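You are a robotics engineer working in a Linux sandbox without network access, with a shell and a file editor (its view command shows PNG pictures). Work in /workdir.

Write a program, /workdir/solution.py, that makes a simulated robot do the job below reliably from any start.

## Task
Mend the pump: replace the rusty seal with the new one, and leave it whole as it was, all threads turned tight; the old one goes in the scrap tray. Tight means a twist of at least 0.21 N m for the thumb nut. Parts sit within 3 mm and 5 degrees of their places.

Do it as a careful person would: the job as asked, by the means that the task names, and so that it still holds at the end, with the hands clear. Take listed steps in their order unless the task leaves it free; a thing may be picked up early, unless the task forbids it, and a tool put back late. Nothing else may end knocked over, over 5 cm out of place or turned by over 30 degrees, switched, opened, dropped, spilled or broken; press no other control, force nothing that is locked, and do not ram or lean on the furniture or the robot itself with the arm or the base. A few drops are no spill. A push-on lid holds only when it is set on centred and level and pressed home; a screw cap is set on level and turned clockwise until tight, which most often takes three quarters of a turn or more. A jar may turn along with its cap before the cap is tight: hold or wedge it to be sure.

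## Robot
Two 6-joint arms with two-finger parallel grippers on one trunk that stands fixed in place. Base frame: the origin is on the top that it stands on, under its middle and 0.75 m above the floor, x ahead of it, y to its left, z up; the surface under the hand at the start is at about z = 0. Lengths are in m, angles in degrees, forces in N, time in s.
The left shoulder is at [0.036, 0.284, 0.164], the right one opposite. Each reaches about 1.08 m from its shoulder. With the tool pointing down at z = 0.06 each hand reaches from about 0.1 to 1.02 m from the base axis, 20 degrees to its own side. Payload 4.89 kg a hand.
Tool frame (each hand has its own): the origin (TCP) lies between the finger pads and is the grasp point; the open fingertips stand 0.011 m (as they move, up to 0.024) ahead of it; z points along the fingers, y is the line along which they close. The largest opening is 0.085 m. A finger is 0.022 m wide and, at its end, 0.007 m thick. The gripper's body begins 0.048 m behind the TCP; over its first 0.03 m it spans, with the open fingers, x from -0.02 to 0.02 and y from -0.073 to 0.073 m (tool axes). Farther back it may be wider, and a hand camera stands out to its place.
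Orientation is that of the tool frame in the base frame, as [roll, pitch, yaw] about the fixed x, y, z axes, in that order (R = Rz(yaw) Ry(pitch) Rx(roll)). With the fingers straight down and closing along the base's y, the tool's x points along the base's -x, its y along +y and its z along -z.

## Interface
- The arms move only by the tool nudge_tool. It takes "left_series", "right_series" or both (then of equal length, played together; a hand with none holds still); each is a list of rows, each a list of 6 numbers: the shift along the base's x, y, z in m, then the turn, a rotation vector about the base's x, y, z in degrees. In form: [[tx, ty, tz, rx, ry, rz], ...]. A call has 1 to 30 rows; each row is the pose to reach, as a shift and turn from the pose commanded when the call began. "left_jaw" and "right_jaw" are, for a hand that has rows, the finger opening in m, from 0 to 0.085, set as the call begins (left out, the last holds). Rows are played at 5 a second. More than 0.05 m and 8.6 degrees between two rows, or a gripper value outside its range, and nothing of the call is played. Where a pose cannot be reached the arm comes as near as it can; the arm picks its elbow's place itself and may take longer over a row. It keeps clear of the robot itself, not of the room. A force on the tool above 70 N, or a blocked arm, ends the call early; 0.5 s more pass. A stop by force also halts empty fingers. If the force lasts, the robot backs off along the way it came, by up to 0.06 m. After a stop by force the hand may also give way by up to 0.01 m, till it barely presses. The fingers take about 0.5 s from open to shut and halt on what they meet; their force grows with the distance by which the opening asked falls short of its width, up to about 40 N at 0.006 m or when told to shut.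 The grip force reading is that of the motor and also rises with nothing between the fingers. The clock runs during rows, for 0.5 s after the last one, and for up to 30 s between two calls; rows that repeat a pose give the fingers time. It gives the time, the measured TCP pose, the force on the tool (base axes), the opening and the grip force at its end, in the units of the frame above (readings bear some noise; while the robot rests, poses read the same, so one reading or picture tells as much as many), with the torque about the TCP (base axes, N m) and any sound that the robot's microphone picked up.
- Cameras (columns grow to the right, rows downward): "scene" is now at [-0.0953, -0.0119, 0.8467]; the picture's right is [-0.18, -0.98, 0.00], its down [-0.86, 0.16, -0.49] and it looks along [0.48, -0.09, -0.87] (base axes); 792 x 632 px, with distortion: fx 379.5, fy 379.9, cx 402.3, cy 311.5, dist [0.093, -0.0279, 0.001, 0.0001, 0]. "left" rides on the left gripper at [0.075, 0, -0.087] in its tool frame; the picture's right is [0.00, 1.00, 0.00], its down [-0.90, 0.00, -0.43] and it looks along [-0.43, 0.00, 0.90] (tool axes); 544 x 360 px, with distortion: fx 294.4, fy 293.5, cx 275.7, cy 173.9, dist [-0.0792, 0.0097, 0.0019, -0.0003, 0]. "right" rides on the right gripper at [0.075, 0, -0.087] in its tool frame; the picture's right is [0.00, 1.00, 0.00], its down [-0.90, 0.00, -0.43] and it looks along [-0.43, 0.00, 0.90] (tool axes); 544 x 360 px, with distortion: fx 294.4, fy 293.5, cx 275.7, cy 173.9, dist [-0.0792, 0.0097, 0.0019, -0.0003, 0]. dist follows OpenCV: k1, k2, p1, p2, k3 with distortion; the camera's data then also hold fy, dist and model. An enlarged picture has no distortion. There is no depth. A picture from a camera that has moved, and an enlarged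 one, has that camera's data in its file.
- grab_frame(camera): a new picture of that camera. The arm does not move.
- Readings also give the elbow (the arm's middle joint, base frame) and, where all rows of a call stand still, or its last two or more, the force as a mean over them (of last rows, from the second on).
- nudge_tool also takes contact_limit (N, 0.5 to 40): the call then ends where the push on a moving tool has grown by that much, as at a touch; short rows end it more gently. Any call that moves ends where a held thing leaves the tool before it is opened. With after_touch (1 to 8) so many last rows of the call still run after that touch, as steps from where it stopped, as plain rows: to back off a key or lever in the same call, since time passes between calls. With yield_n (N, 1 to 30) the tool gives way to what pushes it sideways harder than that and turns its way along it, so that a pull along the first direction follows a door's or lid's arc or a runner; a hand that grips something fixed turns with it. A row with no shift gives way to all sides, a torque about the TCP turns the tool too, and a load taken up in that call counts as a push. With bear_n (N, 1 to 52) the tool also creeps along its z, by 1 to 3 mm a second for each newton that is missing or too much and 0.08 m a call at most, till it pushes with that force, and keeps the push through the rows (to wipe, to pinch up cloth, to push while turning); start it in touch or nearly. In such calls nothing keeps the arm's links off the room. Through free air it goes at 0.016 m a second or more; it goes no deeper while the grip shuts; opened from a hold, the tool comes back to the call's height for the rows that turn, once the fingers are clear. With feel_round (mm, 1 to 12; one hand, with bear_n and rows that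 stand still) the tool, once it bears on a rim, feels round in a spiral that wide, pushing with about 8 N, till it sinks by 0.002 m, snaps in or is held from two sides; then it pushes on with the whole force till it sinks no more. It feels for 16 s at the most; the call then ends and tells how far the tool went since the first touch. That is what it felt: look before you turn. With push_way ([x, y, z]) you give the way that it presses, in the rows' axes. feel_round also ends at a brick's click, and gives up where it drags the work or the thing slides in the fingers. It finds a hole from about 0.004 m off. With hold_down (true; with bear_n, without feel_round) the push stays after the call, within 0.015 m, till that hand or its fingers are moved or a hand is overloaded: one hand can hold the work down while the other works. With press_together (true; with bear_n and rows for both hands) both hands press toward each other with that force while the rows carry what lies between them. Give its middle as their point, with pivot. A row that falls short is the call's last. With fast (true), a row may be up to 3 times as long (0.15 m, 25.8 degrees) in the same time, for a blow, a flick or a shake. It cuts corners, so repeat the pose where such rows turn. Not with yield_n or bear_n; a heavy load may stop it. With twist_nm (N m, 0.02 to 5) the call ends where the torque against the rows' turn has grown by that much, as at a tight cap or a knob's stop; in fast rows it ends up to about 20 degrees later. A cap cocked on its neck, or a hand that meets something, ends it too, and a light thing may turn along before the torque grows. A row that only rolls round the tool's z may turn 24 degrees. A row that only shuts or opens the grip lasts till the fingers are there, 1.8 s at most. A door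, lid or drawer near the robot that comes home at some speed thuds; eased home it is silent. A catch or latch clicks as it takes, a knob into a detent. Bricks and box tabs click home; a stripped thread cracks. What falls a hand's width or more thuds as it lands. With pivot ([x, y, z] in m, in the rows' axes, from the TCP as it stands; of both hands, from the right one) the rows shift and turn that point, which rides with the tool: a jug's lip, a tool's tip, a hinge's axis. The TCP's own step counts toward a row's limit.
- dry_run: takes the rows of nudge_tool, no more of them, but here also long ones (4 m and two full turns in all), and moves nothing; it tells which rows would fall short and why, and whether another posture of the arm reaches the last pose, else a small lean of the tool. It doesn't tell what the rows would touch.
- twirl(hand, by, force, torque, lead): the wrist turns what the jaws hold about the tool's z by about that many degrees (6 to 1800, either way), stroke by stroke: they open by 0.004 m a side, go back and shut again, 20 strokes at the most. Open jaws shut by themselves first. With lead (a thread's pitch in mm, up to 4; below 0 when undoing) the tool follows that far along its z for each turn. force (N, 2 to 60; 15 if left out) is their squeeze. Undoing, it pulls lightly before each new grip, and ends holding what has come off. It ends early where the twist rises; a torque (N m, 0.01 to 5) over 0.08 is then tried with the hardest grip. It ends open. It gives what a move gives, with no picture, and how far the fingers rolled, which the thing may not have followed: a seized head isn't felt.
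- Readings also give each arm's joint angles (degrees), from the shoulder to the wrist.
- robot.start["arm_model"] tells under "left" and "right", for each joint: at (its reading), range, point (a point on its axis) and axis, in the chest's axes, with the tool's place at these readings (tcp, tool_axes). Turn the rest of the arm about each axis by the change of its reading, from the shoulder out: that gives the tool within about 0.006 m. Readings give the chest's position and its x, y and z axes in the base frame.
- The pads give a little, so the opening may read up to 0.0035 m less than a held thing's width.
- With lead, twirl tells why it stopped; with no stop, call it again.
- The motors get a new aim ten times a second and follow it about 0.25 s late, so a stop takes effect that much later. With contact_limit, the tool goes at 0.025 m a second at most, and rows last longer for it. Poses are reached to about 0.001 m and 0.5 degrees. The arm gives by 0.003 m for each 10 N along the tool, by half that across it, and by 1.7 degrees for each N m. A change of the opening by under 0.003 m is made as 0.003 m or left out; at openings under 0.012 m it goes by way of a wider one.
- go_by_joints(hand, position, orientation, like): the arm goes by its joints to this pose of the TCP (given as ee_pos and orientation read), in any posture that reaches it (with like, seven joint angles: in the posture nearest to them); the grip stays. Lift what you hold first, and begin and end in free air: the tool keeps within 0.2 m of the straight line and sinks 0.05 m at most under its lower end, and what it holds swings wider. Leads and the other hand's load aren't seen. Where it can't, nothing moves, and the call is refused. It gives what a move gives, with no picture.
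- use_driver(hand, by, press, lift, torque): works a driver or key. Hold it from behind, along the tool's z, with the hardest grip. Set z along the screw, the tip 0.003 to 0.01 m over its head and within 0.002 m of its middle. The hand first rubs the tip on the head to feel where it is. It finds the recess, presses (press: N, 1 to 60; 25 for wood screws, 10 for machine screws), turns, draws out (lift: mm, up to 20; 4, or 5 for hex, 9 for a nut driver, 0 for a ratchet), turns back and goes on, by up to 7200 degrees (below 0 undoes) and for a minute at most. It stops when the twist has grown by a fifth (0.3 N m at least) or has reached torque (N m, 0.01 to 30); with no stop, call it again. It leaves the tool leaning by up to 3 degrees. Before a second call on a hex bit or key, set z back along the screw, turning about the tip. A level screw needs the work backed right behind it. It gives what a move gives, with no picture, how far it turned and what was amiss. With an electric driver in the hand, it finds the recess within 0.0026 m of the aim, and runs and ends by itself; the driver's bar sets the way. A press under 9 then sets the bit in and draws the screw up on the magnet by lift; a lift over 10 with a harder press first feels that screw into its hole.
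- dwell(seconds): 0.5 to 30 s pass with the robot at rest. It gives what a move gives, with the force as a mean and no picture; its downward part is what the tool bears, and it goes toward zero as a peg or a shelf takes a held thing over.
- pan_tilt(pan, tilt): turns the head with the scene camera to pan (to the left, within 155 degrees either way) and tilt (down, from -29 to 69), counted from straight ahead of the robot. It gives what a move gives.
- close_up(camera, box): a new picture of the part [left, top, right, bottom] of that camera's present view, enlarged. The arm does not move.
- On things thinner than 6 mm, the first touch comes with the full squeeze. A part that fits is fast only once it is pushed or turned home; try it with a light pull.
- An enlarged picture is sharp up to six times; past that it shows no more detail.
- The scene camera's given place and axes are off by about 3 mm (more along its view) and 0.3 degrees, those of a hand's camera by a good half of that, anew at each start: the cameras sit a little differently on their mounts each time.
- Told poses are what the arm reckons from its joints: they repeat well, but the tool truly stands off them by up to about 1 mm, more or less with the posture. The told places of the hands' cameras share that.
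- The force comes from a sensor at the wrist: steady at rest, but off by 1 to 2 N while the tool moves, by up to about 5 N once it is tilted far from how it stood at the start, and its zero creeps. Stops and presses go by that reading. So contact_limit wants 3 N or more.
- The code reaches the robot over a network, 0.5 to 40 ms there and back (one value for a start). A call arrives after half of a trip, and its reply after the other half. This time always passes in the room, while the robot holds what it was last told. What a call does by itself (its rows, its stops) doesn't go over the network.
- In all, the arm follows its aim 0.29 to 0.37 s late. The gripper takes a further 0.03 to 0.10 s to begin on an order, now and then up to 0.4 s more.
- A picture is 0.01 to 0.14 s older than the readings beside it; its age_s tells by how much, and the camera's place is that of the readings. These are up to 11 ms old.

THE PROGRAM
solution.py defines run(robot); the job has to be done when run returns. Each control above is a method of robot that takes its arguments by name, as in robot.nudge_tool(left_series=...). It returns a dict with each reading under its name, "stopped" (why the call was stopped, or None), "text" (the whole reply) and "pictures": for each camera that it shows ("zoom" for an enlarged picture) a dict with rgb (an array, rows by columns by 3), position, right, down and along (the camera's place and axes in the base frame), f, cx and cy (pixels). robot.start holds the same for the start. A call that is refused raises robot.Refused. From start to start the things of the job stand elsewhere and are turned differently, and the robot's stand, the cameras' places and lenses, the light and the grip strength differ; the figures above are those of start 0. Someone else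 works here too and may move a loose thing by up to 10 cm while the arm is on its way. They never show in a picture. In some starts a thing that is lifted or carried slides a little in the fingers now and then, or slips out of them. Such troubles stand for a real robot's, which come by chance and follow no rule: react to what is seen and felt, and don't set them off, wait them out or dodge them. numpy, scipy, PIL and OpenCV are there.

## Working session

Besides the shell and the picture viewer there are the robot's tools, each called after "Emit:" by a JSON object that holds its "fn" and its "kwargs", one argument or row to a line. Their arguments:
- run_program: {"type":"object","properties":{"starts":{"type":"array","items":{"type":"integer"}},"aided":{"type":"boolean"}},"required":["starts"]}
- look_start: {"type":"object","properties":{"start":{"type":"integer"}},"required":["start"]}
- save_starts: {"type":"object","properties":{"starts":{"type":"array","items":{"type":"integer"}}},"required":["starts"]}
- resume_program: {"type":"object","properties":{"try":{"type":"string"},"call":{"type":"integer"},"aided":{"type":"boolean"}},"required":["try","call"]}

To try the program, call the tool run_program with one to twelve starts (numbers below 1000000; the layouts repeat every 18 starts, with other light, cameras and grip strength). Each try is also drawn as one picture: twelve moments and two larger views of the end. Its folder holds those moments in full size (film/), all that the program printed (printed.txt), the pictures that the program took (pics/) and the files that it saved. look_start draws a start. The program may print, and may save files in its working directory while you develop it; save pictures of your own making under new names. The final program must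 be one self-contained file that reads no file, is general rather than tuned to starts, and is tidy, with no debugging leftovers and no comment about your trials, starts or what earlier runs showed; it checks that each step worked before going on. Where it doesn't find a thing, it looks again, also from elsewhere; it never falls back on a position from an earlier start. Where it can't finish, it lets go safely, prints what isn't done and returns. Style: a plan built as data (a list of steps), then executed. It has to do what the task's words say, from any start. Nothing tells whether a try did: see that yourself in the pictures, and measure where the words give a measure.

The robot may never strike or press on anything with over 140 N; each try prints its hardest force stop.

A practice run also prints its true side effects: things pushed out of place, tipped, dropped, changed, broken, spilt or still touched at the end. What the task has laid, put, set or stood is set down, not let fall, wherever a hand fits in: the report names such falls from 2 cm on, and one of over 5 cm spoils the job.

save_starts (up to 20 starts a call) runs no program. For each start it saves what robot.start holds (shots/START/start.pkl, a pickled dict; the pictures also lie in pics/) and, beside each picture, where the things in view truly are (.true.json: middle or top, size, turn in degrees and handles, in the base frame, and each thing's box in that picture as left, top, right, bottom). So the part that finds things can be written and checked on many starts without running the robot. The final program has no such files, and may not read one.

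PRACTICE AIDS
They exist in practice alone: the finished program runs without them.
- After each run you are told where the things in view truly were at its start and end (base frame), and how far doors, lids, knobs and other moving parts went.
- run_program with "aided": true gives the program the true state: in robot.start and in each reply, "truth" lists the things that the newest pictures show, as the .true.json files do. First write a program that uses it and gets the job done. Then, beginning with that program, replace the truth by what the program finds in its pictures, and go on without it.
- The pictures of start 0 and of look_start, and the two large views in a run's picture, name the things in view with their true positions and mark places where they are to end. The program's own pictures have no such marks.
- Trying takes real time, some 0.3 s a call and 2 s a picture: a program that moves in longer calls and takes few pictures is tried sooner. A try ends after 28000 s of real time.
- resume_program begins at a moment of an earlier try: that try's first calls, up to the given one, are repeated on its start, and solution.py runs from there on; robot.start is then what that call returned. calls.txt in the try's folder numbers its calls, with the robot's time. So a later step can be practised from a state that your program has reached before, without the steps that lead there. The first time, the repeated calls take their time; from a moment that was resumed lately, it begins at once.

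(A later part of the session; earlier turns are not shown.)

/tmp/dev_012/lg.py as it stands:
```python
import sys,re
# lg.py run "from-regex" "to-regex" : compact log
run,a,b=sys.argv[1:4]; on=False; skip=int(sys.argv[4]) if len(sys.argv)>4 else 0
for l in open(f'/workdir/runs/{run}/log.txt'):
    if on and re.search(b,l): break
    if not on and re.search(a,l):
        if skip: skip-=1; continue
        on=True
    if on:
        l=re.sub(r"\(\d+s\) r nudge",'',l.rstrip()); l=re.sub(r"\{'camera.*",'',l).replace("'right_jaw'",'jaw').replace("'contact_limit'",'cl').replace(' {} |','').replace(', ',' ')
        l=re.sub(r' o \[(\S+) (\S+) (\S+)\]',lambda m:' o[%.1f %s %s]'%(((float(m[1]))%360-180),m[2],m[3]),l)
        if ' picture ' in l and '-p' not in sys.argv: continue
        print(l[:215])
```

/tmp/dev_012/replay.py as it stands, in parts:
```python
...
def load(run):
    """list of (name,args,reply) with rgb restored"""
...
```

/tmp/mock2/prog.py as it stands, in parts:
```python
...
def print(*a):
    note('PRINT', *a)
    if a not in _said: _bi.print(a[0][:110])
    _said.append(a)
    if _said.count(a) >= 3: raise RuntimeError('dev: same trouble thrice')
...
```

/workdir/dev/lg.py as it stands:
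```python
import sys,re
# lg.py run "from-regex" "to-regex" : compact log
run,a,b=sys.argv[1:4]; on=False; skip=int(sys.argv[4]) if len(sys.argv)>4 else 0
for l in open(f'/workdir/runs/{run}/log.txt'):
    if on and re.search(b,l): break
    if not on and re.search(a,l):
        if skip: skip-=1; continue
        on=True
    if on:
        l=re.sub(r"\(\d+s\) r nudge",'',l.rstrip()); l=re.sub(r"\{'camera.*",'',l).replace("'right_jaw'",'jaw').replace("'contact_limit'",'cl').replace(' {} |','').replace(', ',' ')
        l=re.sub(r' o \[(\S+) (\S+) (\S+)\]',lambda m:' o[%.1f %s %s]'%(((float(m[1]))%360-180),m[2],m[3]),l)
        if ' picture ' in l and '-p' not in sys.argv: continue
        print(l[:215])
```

```bash
cd /workdir; cat dev/cap.py; python3 dev/cap.py 011 012 013
```

```text
import sys,re,glob
for r in sorted(sum((glob.glob(f'/workdir/runs/{a}_*') for a in sys.argv[1:]),[])):
    L=open(r+'/log.txt').read().split('\n'); out=[]; step=''
    def pf(l):
        m=re.search(r'\| p \[\S+, \S+, (\S+)\].* F \[\S+, \S+, (\S+)\].* gap (\S+) (\S+)',l); return m and (round(float(m[1])*1000,1),float(m[2]),float(m[4]),'snap' if 'snap' in l else 'pop' if 'pop' in l else '')
    for i,l in enumerate(L):
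        if l.startswith('STEP'): step=l
        if 'heard: pop' in l and 'pull' in step: out.append('pull %s'%(pf(L[i-1]),))
        if "'contact_limit': 40" in l: out.append('\n     press %s'%' '.join(str(pf(x)).replace(', ',' ').replace(" ''",'') for x in L[i-1:i+4] if pf(x)))
    print(r[-12:],*out)
s/011_start0
/011_start11
/011_start14
/011_start16
/011_start19
s/011_start2
s/011_start3
/011_start30
/011_start33
s/011_start4
s/011_start5
s/011_start7
s/012_start0 pull (184.1, -18.8, 39.4, '') 
     press (185.7 2.1 39.7) (180.4 2.0 39.8 'snap') (180.4 1.8 39.7) (180.5 -4.9 39.4) (180.4 0.3 39.9)
/012_start11 pull (183.8, -13.8, 46.1, '') 
     press (185.7 0.3 45.7) (181.0 0.8 45.8 'snap') (181.0 -0.6 46.0) (181.0 -5.7 45.4) (181.0 -0.5 45.6)
/012_start14 pull (183.9, -18.2, 41.2, '')
s/012_start2 pull (183.3, -16.1, 42.7, '') 
     press (185.0 1.4 43.3) (180.8 2.1 43.1 'snap') (180.8 2.2 42.6) (180.8 -3.2 42.7) (180.8 1.6 42.6)
/012_start21 pull (184.1, -12.5, 40.5, '') 
     press (189.9 1.6 40.8) (180.6 0.8 41.0 'snap') (180.7 0.0 41.0) (180.7 -4.7 40.9) (180.7 -0.3 40.9)
s/012_start5 pull (183.5, -15.5, 46.7, '') 
     press (185.3 1.7 46.8) (181.2 0.9 46.9 'snap') (181.2 0.3 46.7) (181.3 -4.9 46.1) (181.2 0.4 46.9)
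013_start109 pull (184.1, -16.0, 37.9, '') 
     press (185.2 0.9 37.5) (181.6 0.5 37.8 'snap') (181.8 0.4 37.8 'pop') (183.0 -0.8 37.9) (233.1 -1.3 37.6) 
     press (190.2 0.0 37.9) (181.5 0.9 38.4 'snap') (181.5 -0.1 37.9) (181.6 -6.5 37.3) (181.6 -0.8 38.0)
013_start112 pull (183.4, -16.1, 42.5, '') 
     press (185.2 1.6 43.1) (180.8 1.3 43.4 'snap') (180.8 1.1 42.7) (182.7 0.4 42.8 'pop') (232.3 0.1 42.6) 
     press (185.4 1.9 42.9) (180.8 1.8 42.1 'snap') (180.8 0.9 42.7) (182.9 0.6 42.4 'pop') (233.0 0.0 42.5)
013_start114 pull (183.5, -11.6, 42.7, '') 
     press (190.1 0.3 42.5) (180.5 1.7 43.1 'snap') (180.5 1.0 43.0) (180.5 -5.3 42.4) (180.5 0.4 42.7)
013_start115 pull (183.2, -18.8, 39.0, '') 
     press (189.7 0.6 38.7) (181.0 2.5 38.9 'snap') (181.0 0.5 38.2) (181.0 -5.9 39.1) (181.0 0.0 38.9)
013_start116 pull (183.4, -13.0, 43.9, '') 
     press (185.3 1.0 43.9) (180.0 0.8 43.9 'snap') (180.0 -0.2 43.5) (180.0 -6.5 44.3) (180.0 -1.2 44.4)
013_start117 pull (183.6, -12.6, 39.9, '') 
     press (189.3 0.6 39.6) (180.9 1.8 39.2 'snap') (180.9 0.6 40.0) (180.9 -5.1 40.1) (180.9 0.0 39.6)
013_start118 pull (183.3, -16.4, 40.2, '') 
     press (185.1 1.0 40.1) (181.2 1.4 39.0 'snap') (181.2 0.4 39.8) (182.7 0.2 40.0 'pop') (232.4 -0.3 39.5) 
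     press (190.3 0.1 39.5) (181.2 1.8 39.6 'snap') (181.2 0.1 39.9) (182.9 -0.4 40.1 'pop') (232.6 -0.3 39.5) 
     press (189.6 -0.6 40.3) (181.0 0.9 40.0 'snap') (181.0 -0.2 39.7) (182.8 -0.4 39.7 'pop') (232.9 -0.9 39.3)
013_start120 pull (183.4, -16.1, 39.3, '') 
     press (190.9 0.2 39.5) (180.6 2.4 38.9 'snap') (180.5 0.2 39.4) (182.4 -0.5 38.7 'pop') (232.7 -0.7 38.6) 
     press (189.9 -0.3 38.7) (180.7 1.4 38.9 'snap') (180.7 0.6 38.7) (182.9 -0.5 38.7 'pop') (232.6 -0.6 38.9) 
     press (189.1 -0.5 38.9) (180.8 0.6 39.1 'snap') (180.8 0.2 38.5) (182.6 -0.2 38.8 'pop') (232.7 -0.4 38.6)
013_start121 pull (183.3, -15.4, 43.7, '') 
     press (185.1 1.8 43.9) (180.7 1.0 43.4 'snap') (180.8 0.6 43.7) (182.8 0.1 43.6 'pop') (232.3 -0.5 43.5) 
     press (185.3 2.0 43.7) (180.8 1.1 44.0 'snap') (180.8 0.7 44.2) (180.8 -5.5 43.7) (180.8 -0.4 43.7)
013_start123 pull (183.7, -15.4, 40.8, '') 
     press (185.2 2.1 40.5) (180.8 2.0 41.1 'snap') (180.8 0.7 40.7) (180.8 -5.5 41.2) (180.8 -0.3 40.6)
013_start124 pull (183.8, -19.0, 39.8, '') 
     press (184.8 0.8 39.6) (181.1 1.2 39.9 'snap') (181.1 -0.2 39.6) (183.7 1.2 40.4 'pop') (232.6 -0.5 39.8)
013_start125 pull (184.3, -13.4, 39.0, '') 
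     press (184.8 1.6 39.7) (180.8 1.1 39.8 'snap') (180.9 0.7 39.8) (180.9 -4.5 39.7) (180.9 0.1 40.0)
```

```bash
cd /workdir; for s in 109 118 114 116; do echo "=== $s"; python3 dev/lg.py 013_start$s "STEP press" "STEP fit the diff" | grep -E "grip |grasped|confirm shaft|PRINT|cl: 40|cl: 8|INJECT|heard" | cut -c1-200; done
```

```text
=== 109
   confirm shaft cap True [314.0 -65.7 0.0] tilt 0.0 yaw 20.0 share 0.71 n 75 col 0.91 TRUE [0.314 -0.066 0.007] tilt 0 yaw -70.0
   confirm shaft cap True [313.7 -65.7 0.0] tilt 0.0 yaw 20.0 share 0.67 n 74 col 0.92 TRUE [0.314 -0.066 0.007] tilt 0 yaw -70.0
   confirm shaft cap True [313.6 -65.5 0.0] tilt 0.0 yaw 20.0 share 0.62 n 73 col 0.88 TRUE [0.314 -0.066 0.007] tilt 0 yaw -70.0
   confirm shaft cap True [313.5 -65.3 0.0] tilt 0.0 yaw 20.0 share 0.71 n 73 col 0.88 TRUE [0.314 -0.066 0.007] tilt 0 yaw -70.0
   grasped shaft cap [0.2 -0.1 26.9] tilt 179.9
   grip shaft cap  [0.2 -0.2 27.0] tilt 179.9 steady 0.69 slid 0.75 n 73 slid at [-1.2 -0.2 28.6] world [194.9 49.9 206.4] TRUE [0.195 0.05 0.214] tilt 0 yaw -90.0
  #819 t=1029 n=18 {cl: 8} | p [0.1947 0.0504 0.1852] o[0.1 -0.1 175.0] F [-1.2 0.4 0.9] T [0.0 -0.14 0.02] gap 0.0199 37.5 q6 63.1 STOP stopped in row 17 (right hand): the force on the tool changed b
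  #820 t=1032 n=15 {cl: 40} | p [0.1953 0.0501 0.1816] o[-0.1 0.0 174.9] F [-0.9 0.9 0.5] T [-0.03 -0.16 0.01] gap 0.0195 37.8 q6 63.1 STOP stopped in row 12 (right hand): the force on the tool change
  #821 t=1033 n=2 p [0.1953 0.0501 0.1818] o[0.0 0.0 175.0] F [-1.0 0.4 0.4] T [-0.08 -0.14 0.02] gap 0.0195 37.8 q6 63.1 ['heard: pop']
   grip shaft cap SLID [-0.8 -0.2 25.7] tilt 178.1 steady 0.43 slid 0.79 n 73 slid at [-0.8 -0.2 25.7] world [307.4 -97.7 51.0] TRUE [0.306 -0.098 0.06] tilt 0 yaw -81.0
   confirm shaft cap True [306.3 -97.0 0.0] tilt 0.0 yaw 5.2 share 0.69 n 75 col 0.93 TRUE [0.306 -0.097 0.007] tilt 0 yaw -81.0
PRINT press on the shaft cap: the shaft cap does not hold
   confirm shaft cap True [306.5 -97.3 0.0] tilt 0.0 yaw 5.2 share 0.70 n 75 col 0.90 TRUE [0.306 -0.097 0.007] tilt 0 yaw -81.0
   confirm shaft cap True [306.4 -97.3 0.0] tilt 0.0 yaw 5.2 share 0.66 n 74 col 0.93 TRUE [0.306 -0.097 0.007] tilt 0 yaw -81.0
   confirm shaft cap True [306.1 -97.4 0.0] tilt 0.0 yaw 5.2 share 0.67 n 73 col 0.90 TRUE [0.306 -0.097 0.007] tilt 0 yaw -81.0
   confirm shaft cap True [305.9 -97.6 0.0] tilt 0.0 yaw 5.2 share 0.70 n 73 col 0.90 TRUE [0.306 -0.098 0.007] tilt 0 yaw -80.0
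   grasped shaft cap [1.2 -0.1 26.3] tilt 179.9
   grip shaft cap  [1.2 -0.3 26.4] tilt 179.9 steady 0.70 slid 0.76 n 73 slid at [-0.8 -0.3 28.6] world [194.9 49.5 206.6] TRUE [0.195 0.05 0.214] tilt 0 yaw -86.0
  #862 t=1081 n=18 {cl: 8} | p [0.1963 0.0502 0.1902] o[-0.1 0.0 174.8] F [-2.2 0.2 0.0] T [-0.03 -0.18 0.02] gap 0.0195 37.9 q6 63.1 STOP stopped in row 14 (right hand): the force on the tool changed
  #863 t=1084 n=15 {cl: 40} | p [0.196 0.0501 0.1815] o[-0.1 0.1 174.7] F [-1.5 0.8 0.9] T [-0.05 -0.2 0.0] gap 0.0195 38.4 q6 63.2 STOP stopped in row 14 (right hand): the force on the tool changed b
   confirm shaft cap True [195.1 50.0 156.8] tilt 1.1 yaw 0.0 share 0.74 n 146 col 0.94 TRUE [0.195 0.05 0.165] tilt 0 yaw -82.0
=== 118
   confirm shaft cap True [458.5 -98.1 0.0] tilt 0.0 yaw 0.2 share 0.68 n 77 col 0.91 TRUE [0.459 -0.099 0.007] tilt 0 yaw -90.0
   confirm shaft cap True [458.2 -98.3 0.0] tilt 0.0 yaw 0.2 share 0.69 n 73 col 0.90 TRUE [0.459 -0.099 0.007] tilt 0 yaw -90.0
   confirm shaft cap True [458.1 -98.1 0.0] tilt 0.0 yaw 0.2 share 0.66 n 73 col 0.87 TRUE [0.459 -0.099 0.007] tilt 0 yaw -90.0
   confirm shaft cap True [458.1 -97.4 0.0] tilt 0.0 yaw 0.2 share 0.72 n 73 col 0.86 TRUE [0.459 -0.098 0.007] tilt 0 yaw -90.0
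   grasped shaft cap [0.1 0.2 27.0] tilt 180.0
   grip shaft cap  [0.1 0.1 27.0] tilt 179.8 steady 0.77 slid 0.80 n 73 slid at [-0.5 0.1 27.3] world [194.2 100.6 206.9] TRUE [0.195 0.1 0.214] tilt 0 yaw -90.0
  #867 t=1073 n=18 {cl: 8} | p [0.1944 0.1003 0.1851] o[-0.1 -0.1 -179.7] F [-0.6 0.3 1.0] T [0.01 -0.11 0.04] gap 0.0201 40.1 q6 60.7 STOP stopped in row 17 (right hand): the force on the tool change
  #868 t=1076 n=15 {cl: 40} | p [0.1949 0.1002 0.1812] o[-0.2 -0.1 -179.7] F [-1.2 0.2 1.4] T [-0.04 -0.16 0.04] gap 0.0201 39.0 q6 60.6 STOP stopped in row 12 (right hand): the force on the tool chan
  #870 t=1078 n=3 p [0.195 0.1002 0.1827] o[0.5 -0.2 -179.7] F [-0.7 0.6 0.2] T [-0.05 -0.1 0.05] gap 0.0201 40.0 q6 60.7 ['heard: pop']
   grip shaft cap SLID [0.1 0.0 24.1] tilt 178.6 steady 0.41 slid 0.81 n 73 slid at [0.1 0.0 24.1] world [457.7 -98.6 52.6] TRUE [0.458 -0.099 0.06] tilt 0 yaw -90.0
   confirm shaft cap True [458.3 -97.9 0.0] tilt 0.0 yaw 0.1 share 0.69 n 75 col 0.90 TRUE [0.459 -0.099 0.007] tilt 0 yaw -90.0
PRINT press on the shaft cap: the shaft cap does not hold
   confirm shaft cap True [458.5 -97.8 0.0] tilt 0.0 yaw 0.1 share 0.67 n 77 col 0.91 TRUE [0.459 -0.099 0.007] tilt 0 yaw -90.0
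   confirm shaft cap True [458.2 -97.9 0.0] tilt 0.0 yaw 0.1 share 0.70 n 73 col 0.90 TRUE [0.459 -0.099 0.007] tilt 0 yaw -90.0
   confirm shaft cap True [458.0 -98.0 0.0] tilt 0.0 yaw 0.1 share 0.65 n 73 col 0.87 TRUE [0.459 -0.099 0.007] tilt 0 yaw -90.0
   confirm shaft cap True [458.1 -97.7 0.0] tilt 0.0 yaw 0.1 share 0.72 n 73 col 0.87 TRUE [0.459 -0.098 0.007] tilt 0 yaw -90.0
   grasped shaft cap [0.7 0.2 27.0] tilt 179.9
   grip shaft cap  [0.7 0.1 27.1] tilt 179.9 steady 0.80 slid 0.82 n 73 slid at [0.2 0.1 27.4] world [194.5 100.4 206.5] TRUE [0.196 0.1 0.214] tilt 0 yaw -90.0
  #910 t=1125 n=18 {cl: 8} | p [0.1952 0.1003 0.1903] o[0.1 0.0 179.6] F [-1.4 1.0 0.1] T [-0.12 -0.13 0.06] gap 0.0201 39.5 q6 61.4 STOP stopped in row 14 (right hand): the force on the tool changed 
  #911 t=1129 n=15 {cl: 40} | p [0.1951 0.1005 0.1812] o[0.0 0.2 179.6] F [-1.2 0.1 1.8] T [0.03 -0.22 0.05] gap 0.0201 39.6 q6 61.4 STOP stopped in row 15 (right hand): the force on the tool changed 
  #913 t=1131 n=3 p [0.1953 0.1003 0.1829] o[0.1 0.1 179.6] F [-0.7 0.3 -0.4] T [-0.01 -0.12 0.03] gap 0.0201 40.1 q6 61.4 ['heard: pop']
   grip shaft cap SLID [0.3 0.1 24.5] tilt 178.7 steady 0.39 slid 0.79 n 73 slid at [0.3 0.1 24.5] world [458.9 -98.3 52.8] TRUE [0.459 -0.099 0.061] tilt 0 yaw -89.0
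   confirm shaft cap True [458.5 -98.0 0.0] tilt 0.0 yaw 0.7 share 0.69 n 75 col 0.90 TRUE [0.459 -0.099 0.007] tilt 0 yaw -89.0
PRINT press on the shaft cap: the shaft cap does not hold
   confirm shaft cap True [458.8 -98.0 0.0] tilt 0.0 yaw 0.7 share 0.69 n 77 col 0.90 TRUE [0.459 -0.099 0.007] tilt 0 yaw -89.0
   confirm shaft cap True [458.4 -98.1 0.0] tilt 0.0 yaw 0.7 share 0.70 n 73 col 0.90 TRUE [0.459 -0.099 0.007] tilt 0 yaw -89.0
   confirm shaft cap True [458.2 -98.2 0.0] tilt 0.0 yaw 0.7 share 0.67 n 73 col 0.87 TRUE [0.459 -0.099 0.007] tilt 0 yaw -89.0
   confirm shaft cap True [458.3 -98.1 0.0] tilt 0.0 yaw 0.7 share 0.75 n 73 col 0.87 TRUE [0.459 -0.099 0.007] tilt 0 yaw -89.0
   grasped shaft cap [0.6 0.2 26.6] tilt 179.9
   grip shaft cap  [0.6 0.1 26.6] tilt 180.0 steady 0.80 slid 0.82 n 73 slid at [-0.1 0.1 27.2] world [194.2 100.0 206.5] TRUE [0.195 0.1 0.214] tilt 0 yaw -90.0
  #953 t=1178 n=18 {cl: 8} | p [0.195 0.1004 0.1896] o[0.0 0.0 179.5] F [-1.1 0.3 -0.6] T [-0.04 -0.14 0.04] gap 0.0201 40.3 q6 61.5 STOP stopped in row 14 (right hand): the force on the tool changed 
  #954 t=1182 n=15 {cl: 40} | p [0.1951 0.1001 0.181] o[0.0 0.1 179.5] F [-1.0 -0.1 0.9] T [0.05 -0.19 0.04] gap 0.0201 40.0 q6 61.6 STOP stopped in row 14 (right hand): the force on the tool changed 
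  #956 t=1184 n=3 p [0.1951 0.1002 0.1828] o[0.0 0.0 179.5] F [-1.0 0.2 -0.4] T [0.01 -0.16 0.05] gap 0.0201 39.7 q6 61.5 ['heard: pop']
   grip shaft cap SLID [-0.1 0.1 24.9] tilt 178.7 steady 0.29 slid 0.74 n 73 slid at [-0.1 0.1 24.9] world [458.8 -97.9 52.2] TRUE [0.458 -0.099 0.06] tilt 0 yaw -89.0
   confirm shaft cap True [458.3 -98.2 0.0] tilt 0.0 yaw 0.6 share 0.68 n 75 col 0.91 TRUE [0.459 -0.099 0.007] tilt 0 yaw -88.0
PRINT SKIP press on the shaft cap: the shaft cap does not hold
=== 114
   confirm shaft cap True [346.7 -209.7 0.0] tilt 0.0 yaw -0.0 share 0.68 n 76 col 0.91 TRUE [0.348 -0.21 0.007] tilt 0 yaw -90.0
   confirm shaft cap True [346.6 -209.8 0.0] tilt 0.0 yaw -0.0 share 0.70 n 74 col 0.93 TRUE [0.348 -0.21 0.007] tilt 0 yaw -90.0
   confirm shaft cap True [346.2 -209.7 0.0] tilt 0.0 yaw -0.0 share 0.68 n 73 col 0.87 TRUE [0.348 -0.21 0.007] tilt 0 yaw -90.0
   confirm shaft cap True [346.3 -209.0 0.0] tilt 0.0 yaw -0.0 share 0.71 n 72 col 0.87 TRUE [0.348 -0.209 0.007] tilt 0 yaw -90.0
   grasped shaft cap [0.8 0.0 26.9] tilt 179.9
   grip shaft cap  [0.8 -0.1 27.0] tilt 179.8 steady 0.75 slid 0.80 n 72 slid at [-0.3 -0.1 28.2] world [194.4 99.0 206.0] TRUE [0.195 0.1 0.213] tilt 0 yaw -90.0
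  #805 t=1024 n=18 {cl: 8} | p [0.195 0.0995 0.1901] o[0.0 -0.3 -179.5] F [-1.3 0.2 0.3] T [-0.07 -0.1 0.02] gap 0.0202 42.5 q6 60.4 STOP stopped in row 14 (right hand): the force on the tool changed 
  #806 t=1027 n=15 {cl: 40} | p [0.1953 0.0994 0.1805] o[0.0 -0.2 -179.5] F [-0.7 0.4 1.7] T [-0.13 -0.1 0.03] gap 0.0202 43.1 q6 60.4 STOP stopped in row 15 (right hand): the force on the tool change
   confirm shaft cap True [194.4 99.5 156.5] tilt 0.6 yaw 0.0 share 0.70 n 146 col 0.93 TRUE [0.195 0.1 0.165] tilt 0 yaw -90.0
=== 116
   confirm shaft cap True [457.7 -137.6 0.0] tilt 0.0 yaw 0.3 share 0.68 n 76 col 0.91 TRUE [0.458 -0.138 0.007] tilt 0 yaw -90.0
   confirm shaft cap True [457.7 -137.6 0.0] tilt 0.0 yaw 0.3 share 0.65 n 74 col 0.90 TRUE [0.458 -0.138 0.007] tilt 0 yaw -90.0
   confirm shaft cap True [457.4 -137.8 0.0] tilt 0.0 yaw 0.3 share 0.62 n 73 col 0.87 TRUE [0.458 -0.138 0.007] tilt 0 yaw -90.0
   confirm shaft cap True [457.5 -138.0 0.0] tilt 0.0 yaw 0.3 share 0.74 n 73 col 0.87 TRUE [0.458 -0.138 0.007] tilt 0 yaw -90.0
   grasped shaft cap [0.0 -0.0 26.7] tilt 179.8
   grip shaft cap  [0.0 -0.1 26.7] tilt 179.7 steady 0.80 slid 0.83 n 73 slid at [-0.1 -0.1 26.6] world [194.1 100.1 206.2] TRUE [0.195 0.1 0.213] tilt 0 yaw -90.0
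  #887 t=1087 n=18 {cl: 8} | p [0.1946 0.0999 0.1853] o[-0.2 -0.1 -180.0] F [0.1 -0.4 1.0] T [0.08 0.0 0.03] gap 0.0199 43.9 q6 61.0 STOP stopped in row 17 (right hand): the force on the tool changed 
  #888 t=1090 n=15 {cl: 40} | p [0.1953 0.0999 0.18] o[-0.1 0.0 180.0] F [0.3 -0.3 0.8] T [0.0 0.01 0.04] gap 0.0199 43.9 q6 61.0 STOP stopped in row 13 (right hand): the force on the tool changed by 
   confirm shaft cap True [194.7 99.9 157.2] tilt 0.8 yaw 0.2 share 0.77 n 147 col 0.94 TRUE [0.195 0.1 0.165] tilt 0 yaw -90.0
```

```bash
cd /workdir; python3 - <<E
import pickle
f=open('runs/013_start109/replies.pkl','rb'); R=[]
while True:
    try: R.append(pickle.load(f))
    except EOFError: break
for i,(n,k,o) in enumerate(R):
    if k.get('contact_limit')==40:
        for n,k,o in R[i:i+2]: print(n,{a:b for a,b in k.items() if 'series' not in a}); print(o['text']); print()
        break
for n,k,o in R:
    if 'truth' in o and o['truth']:
        t=o['truth']; t=t['things'] if isinstance(t,dict) else t
        c=[x for x in t if x['name']=='shaft cap']
        if c: print(c[0]); print(o['truth'] if not isinstance(o['truth'],dict) else {a:b for a,b in o['truth'].items() if a!='things'} if 0 else ''); break
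E
```

```text
nudge_tool {'contact_limit': 40}
time: 1032.4
left_ee_pos: [0.1996, 0.9002, 0.4503]
left_orientation: [180.0, 0.2, -150.6]
left_ft_force: [0.7, -0.6, 0.1]
left_ft_torque: [0.07, 0.07, -0.02]
left_finger_gap: 0.0853
left_finger_force: 0.1
left_joint angles: [-89.4, 0.4, 0.0, 74.3, 74.9, 89.9, -60.0]
left_elbow: [0.0671, 0.4229, 0.589]
right_ee_pos: [0.1953, 0.0501, 0.1816]
right_orientation: [179.9, 0.0, 174.9]
right_ft_force: [-0.9, 0.9, 0.5]
right_ft_torque: [-0.03, -0.16, 0.01]
right_finger_gap: 0.0195
right_finger_force: 37.8
right_joint angles: [58.0, 2.0, 0.0, 113.0, 115.0, 90.0, 63.1]
right_elbow: [0.0621, -0.4039, 0.5891]
right joints allow a turn about the tool's z of: [110.0, -230.0]
chest position: [-0.0, 0.0001, 0.164]
chest axes: [[1.0, 0.0, 0.0], [0.0, 1.0, 0.0], [0.0, 0.0, 1.0]]
head pan, tilt: [-16.3, 68.8]
heard: snap
stopped in row 12 (right hand): the force on the tool changed by as much as was asked; the commanded pose now lies on the row's line, as far along as the tool got

nudge_tool {}
time: 1033.4
left_ee_pos: [0.1996, 0.9002, 0.4503]
left_orientation: [180.0, 0.2, -150.6]
left_ft_force: [0.7, -0.8, 0.3]
left_mean force: [0.84, -0.57, 0.18]
left_ft_torque: [0.09, 0.07, -0.02]
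left_finger_gap: 0.0853
left_finger_force: 0.1
left_joint angles: [-89.4, 0.4, 0.0, 74.3, 74.9, 89.9, -60.0]
left_elbow: [0.0671, 0.4229, 0.589]
right_ee_pos: [0.1953, 0.0501, 0.1818]
right_orientation: [-180.0, 0.0, 175.0]
right_ft_force: [-1.0, 0.4, 0.4]
right_mean force: [-0.98, 0.45, 0.24]
right_ft_torque: [-0.08, -0.14, 0.02]
right_finger_gap: 0.0195
right_finger_force: 37.8
right_joint angles: [58.0, 2.0, 0.0, 112.9, 114.9, 90.0, 63.1]
right_elbow: [0.0621, -0.4039, 0.5891]
right joints allow a turn about the tool's z of: [110.0, -230.0]
chest position: [-0.0, 0.0001, 0.164]
chest axes: [[1.0, 0.0, 0.0], [0.0, 1.0, 0.0], [0.0, 0.0, 1.0]]
head pan, tilt: [-16.3, 68.8]
heard: pop

{'name': 'shaft cap', 'centre': [0.195, 0.05, 0.165], 'size': [0.02, 0.02, 0.014], 'yaw': -90.0, 'tilt': 0, 'foot_top_z': [0.157, 0.172]}
[{'name': 'new seal', 'centre': [0.258, -0.127, 0.006], 'size': [0.026, 0.026, 0.012], 'yaw': 113.0, 'tilt': 0, 'foot_top_z': [0.0, 0.012]}, {'name': 'pump cover', 'centre': [0.204, 0.05, 0.176], 'size': [0.127, 0.126, 0.044], 'yaw': -90.0, 'tilt': 0, 'foot_top_z': [0.154, 0.198]}, {'name': 'shaft cap', 'centre': [0.195, 0.05, 0.165], 'size': [0.02, 0.02, 0.014], 'yaw': -90.0, 'tilt': 0, 'foot_top_z': [0.157, 0.172]}, {'name': 'thumb nut', 'centre': [0.257, 0.05, 0.169], 'size': [0.028, 0.028, 0.016], 'yaw': -90.0, 'tilt': 0, 'foot_top_z': [0.161, 0.177]}, {'name': 'thumb nut', 'centre': [0.164, 0.104, 0.169], 'size': [0.028, 0.028, 0.016], 'yaw': -90.0, 'tilt': 0, 'foot_top_z': [0.161, 0.177]}, {'name': 'thumb nut', 'centre': [0.164, -0.004, 0.169], 'size': [0.028, 0.028, 0.016], 'yaw': -90.0, 'tilt': 0, 'foot_top_z': [0.161, 0.177]}, {'name': 'pump scrap', 'top': [0.205, -0.28, 0.004], 'size': [0.114, 0.094], 'yaw': -90.0}, {'name': 'spare pump motor',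 'centre': [0.196, 0.039, 0.09], 'size': [0.15, 0.142, 0.179], 'yaw': -90.0, 'tilt': 0, 'foot_top_z': [0.0, 0.179]}, {'name': 'spares box', 'centre': [0.555, -0.39, 0.035], 'size': [0.17, 0.1, 0.07], 'yaw': -96.0, 'tilt': 0, 'foot_top_z': [0.0, 0.07]}, {'name': 'leaflet', 'centre': [0.43, 0.355, 0.133], 'size': [0.42, 0.193, 0.265], 'yaw': -91.0, 'tilt': 0, 'foot_top_z': [0.0, 0.265]}]
```

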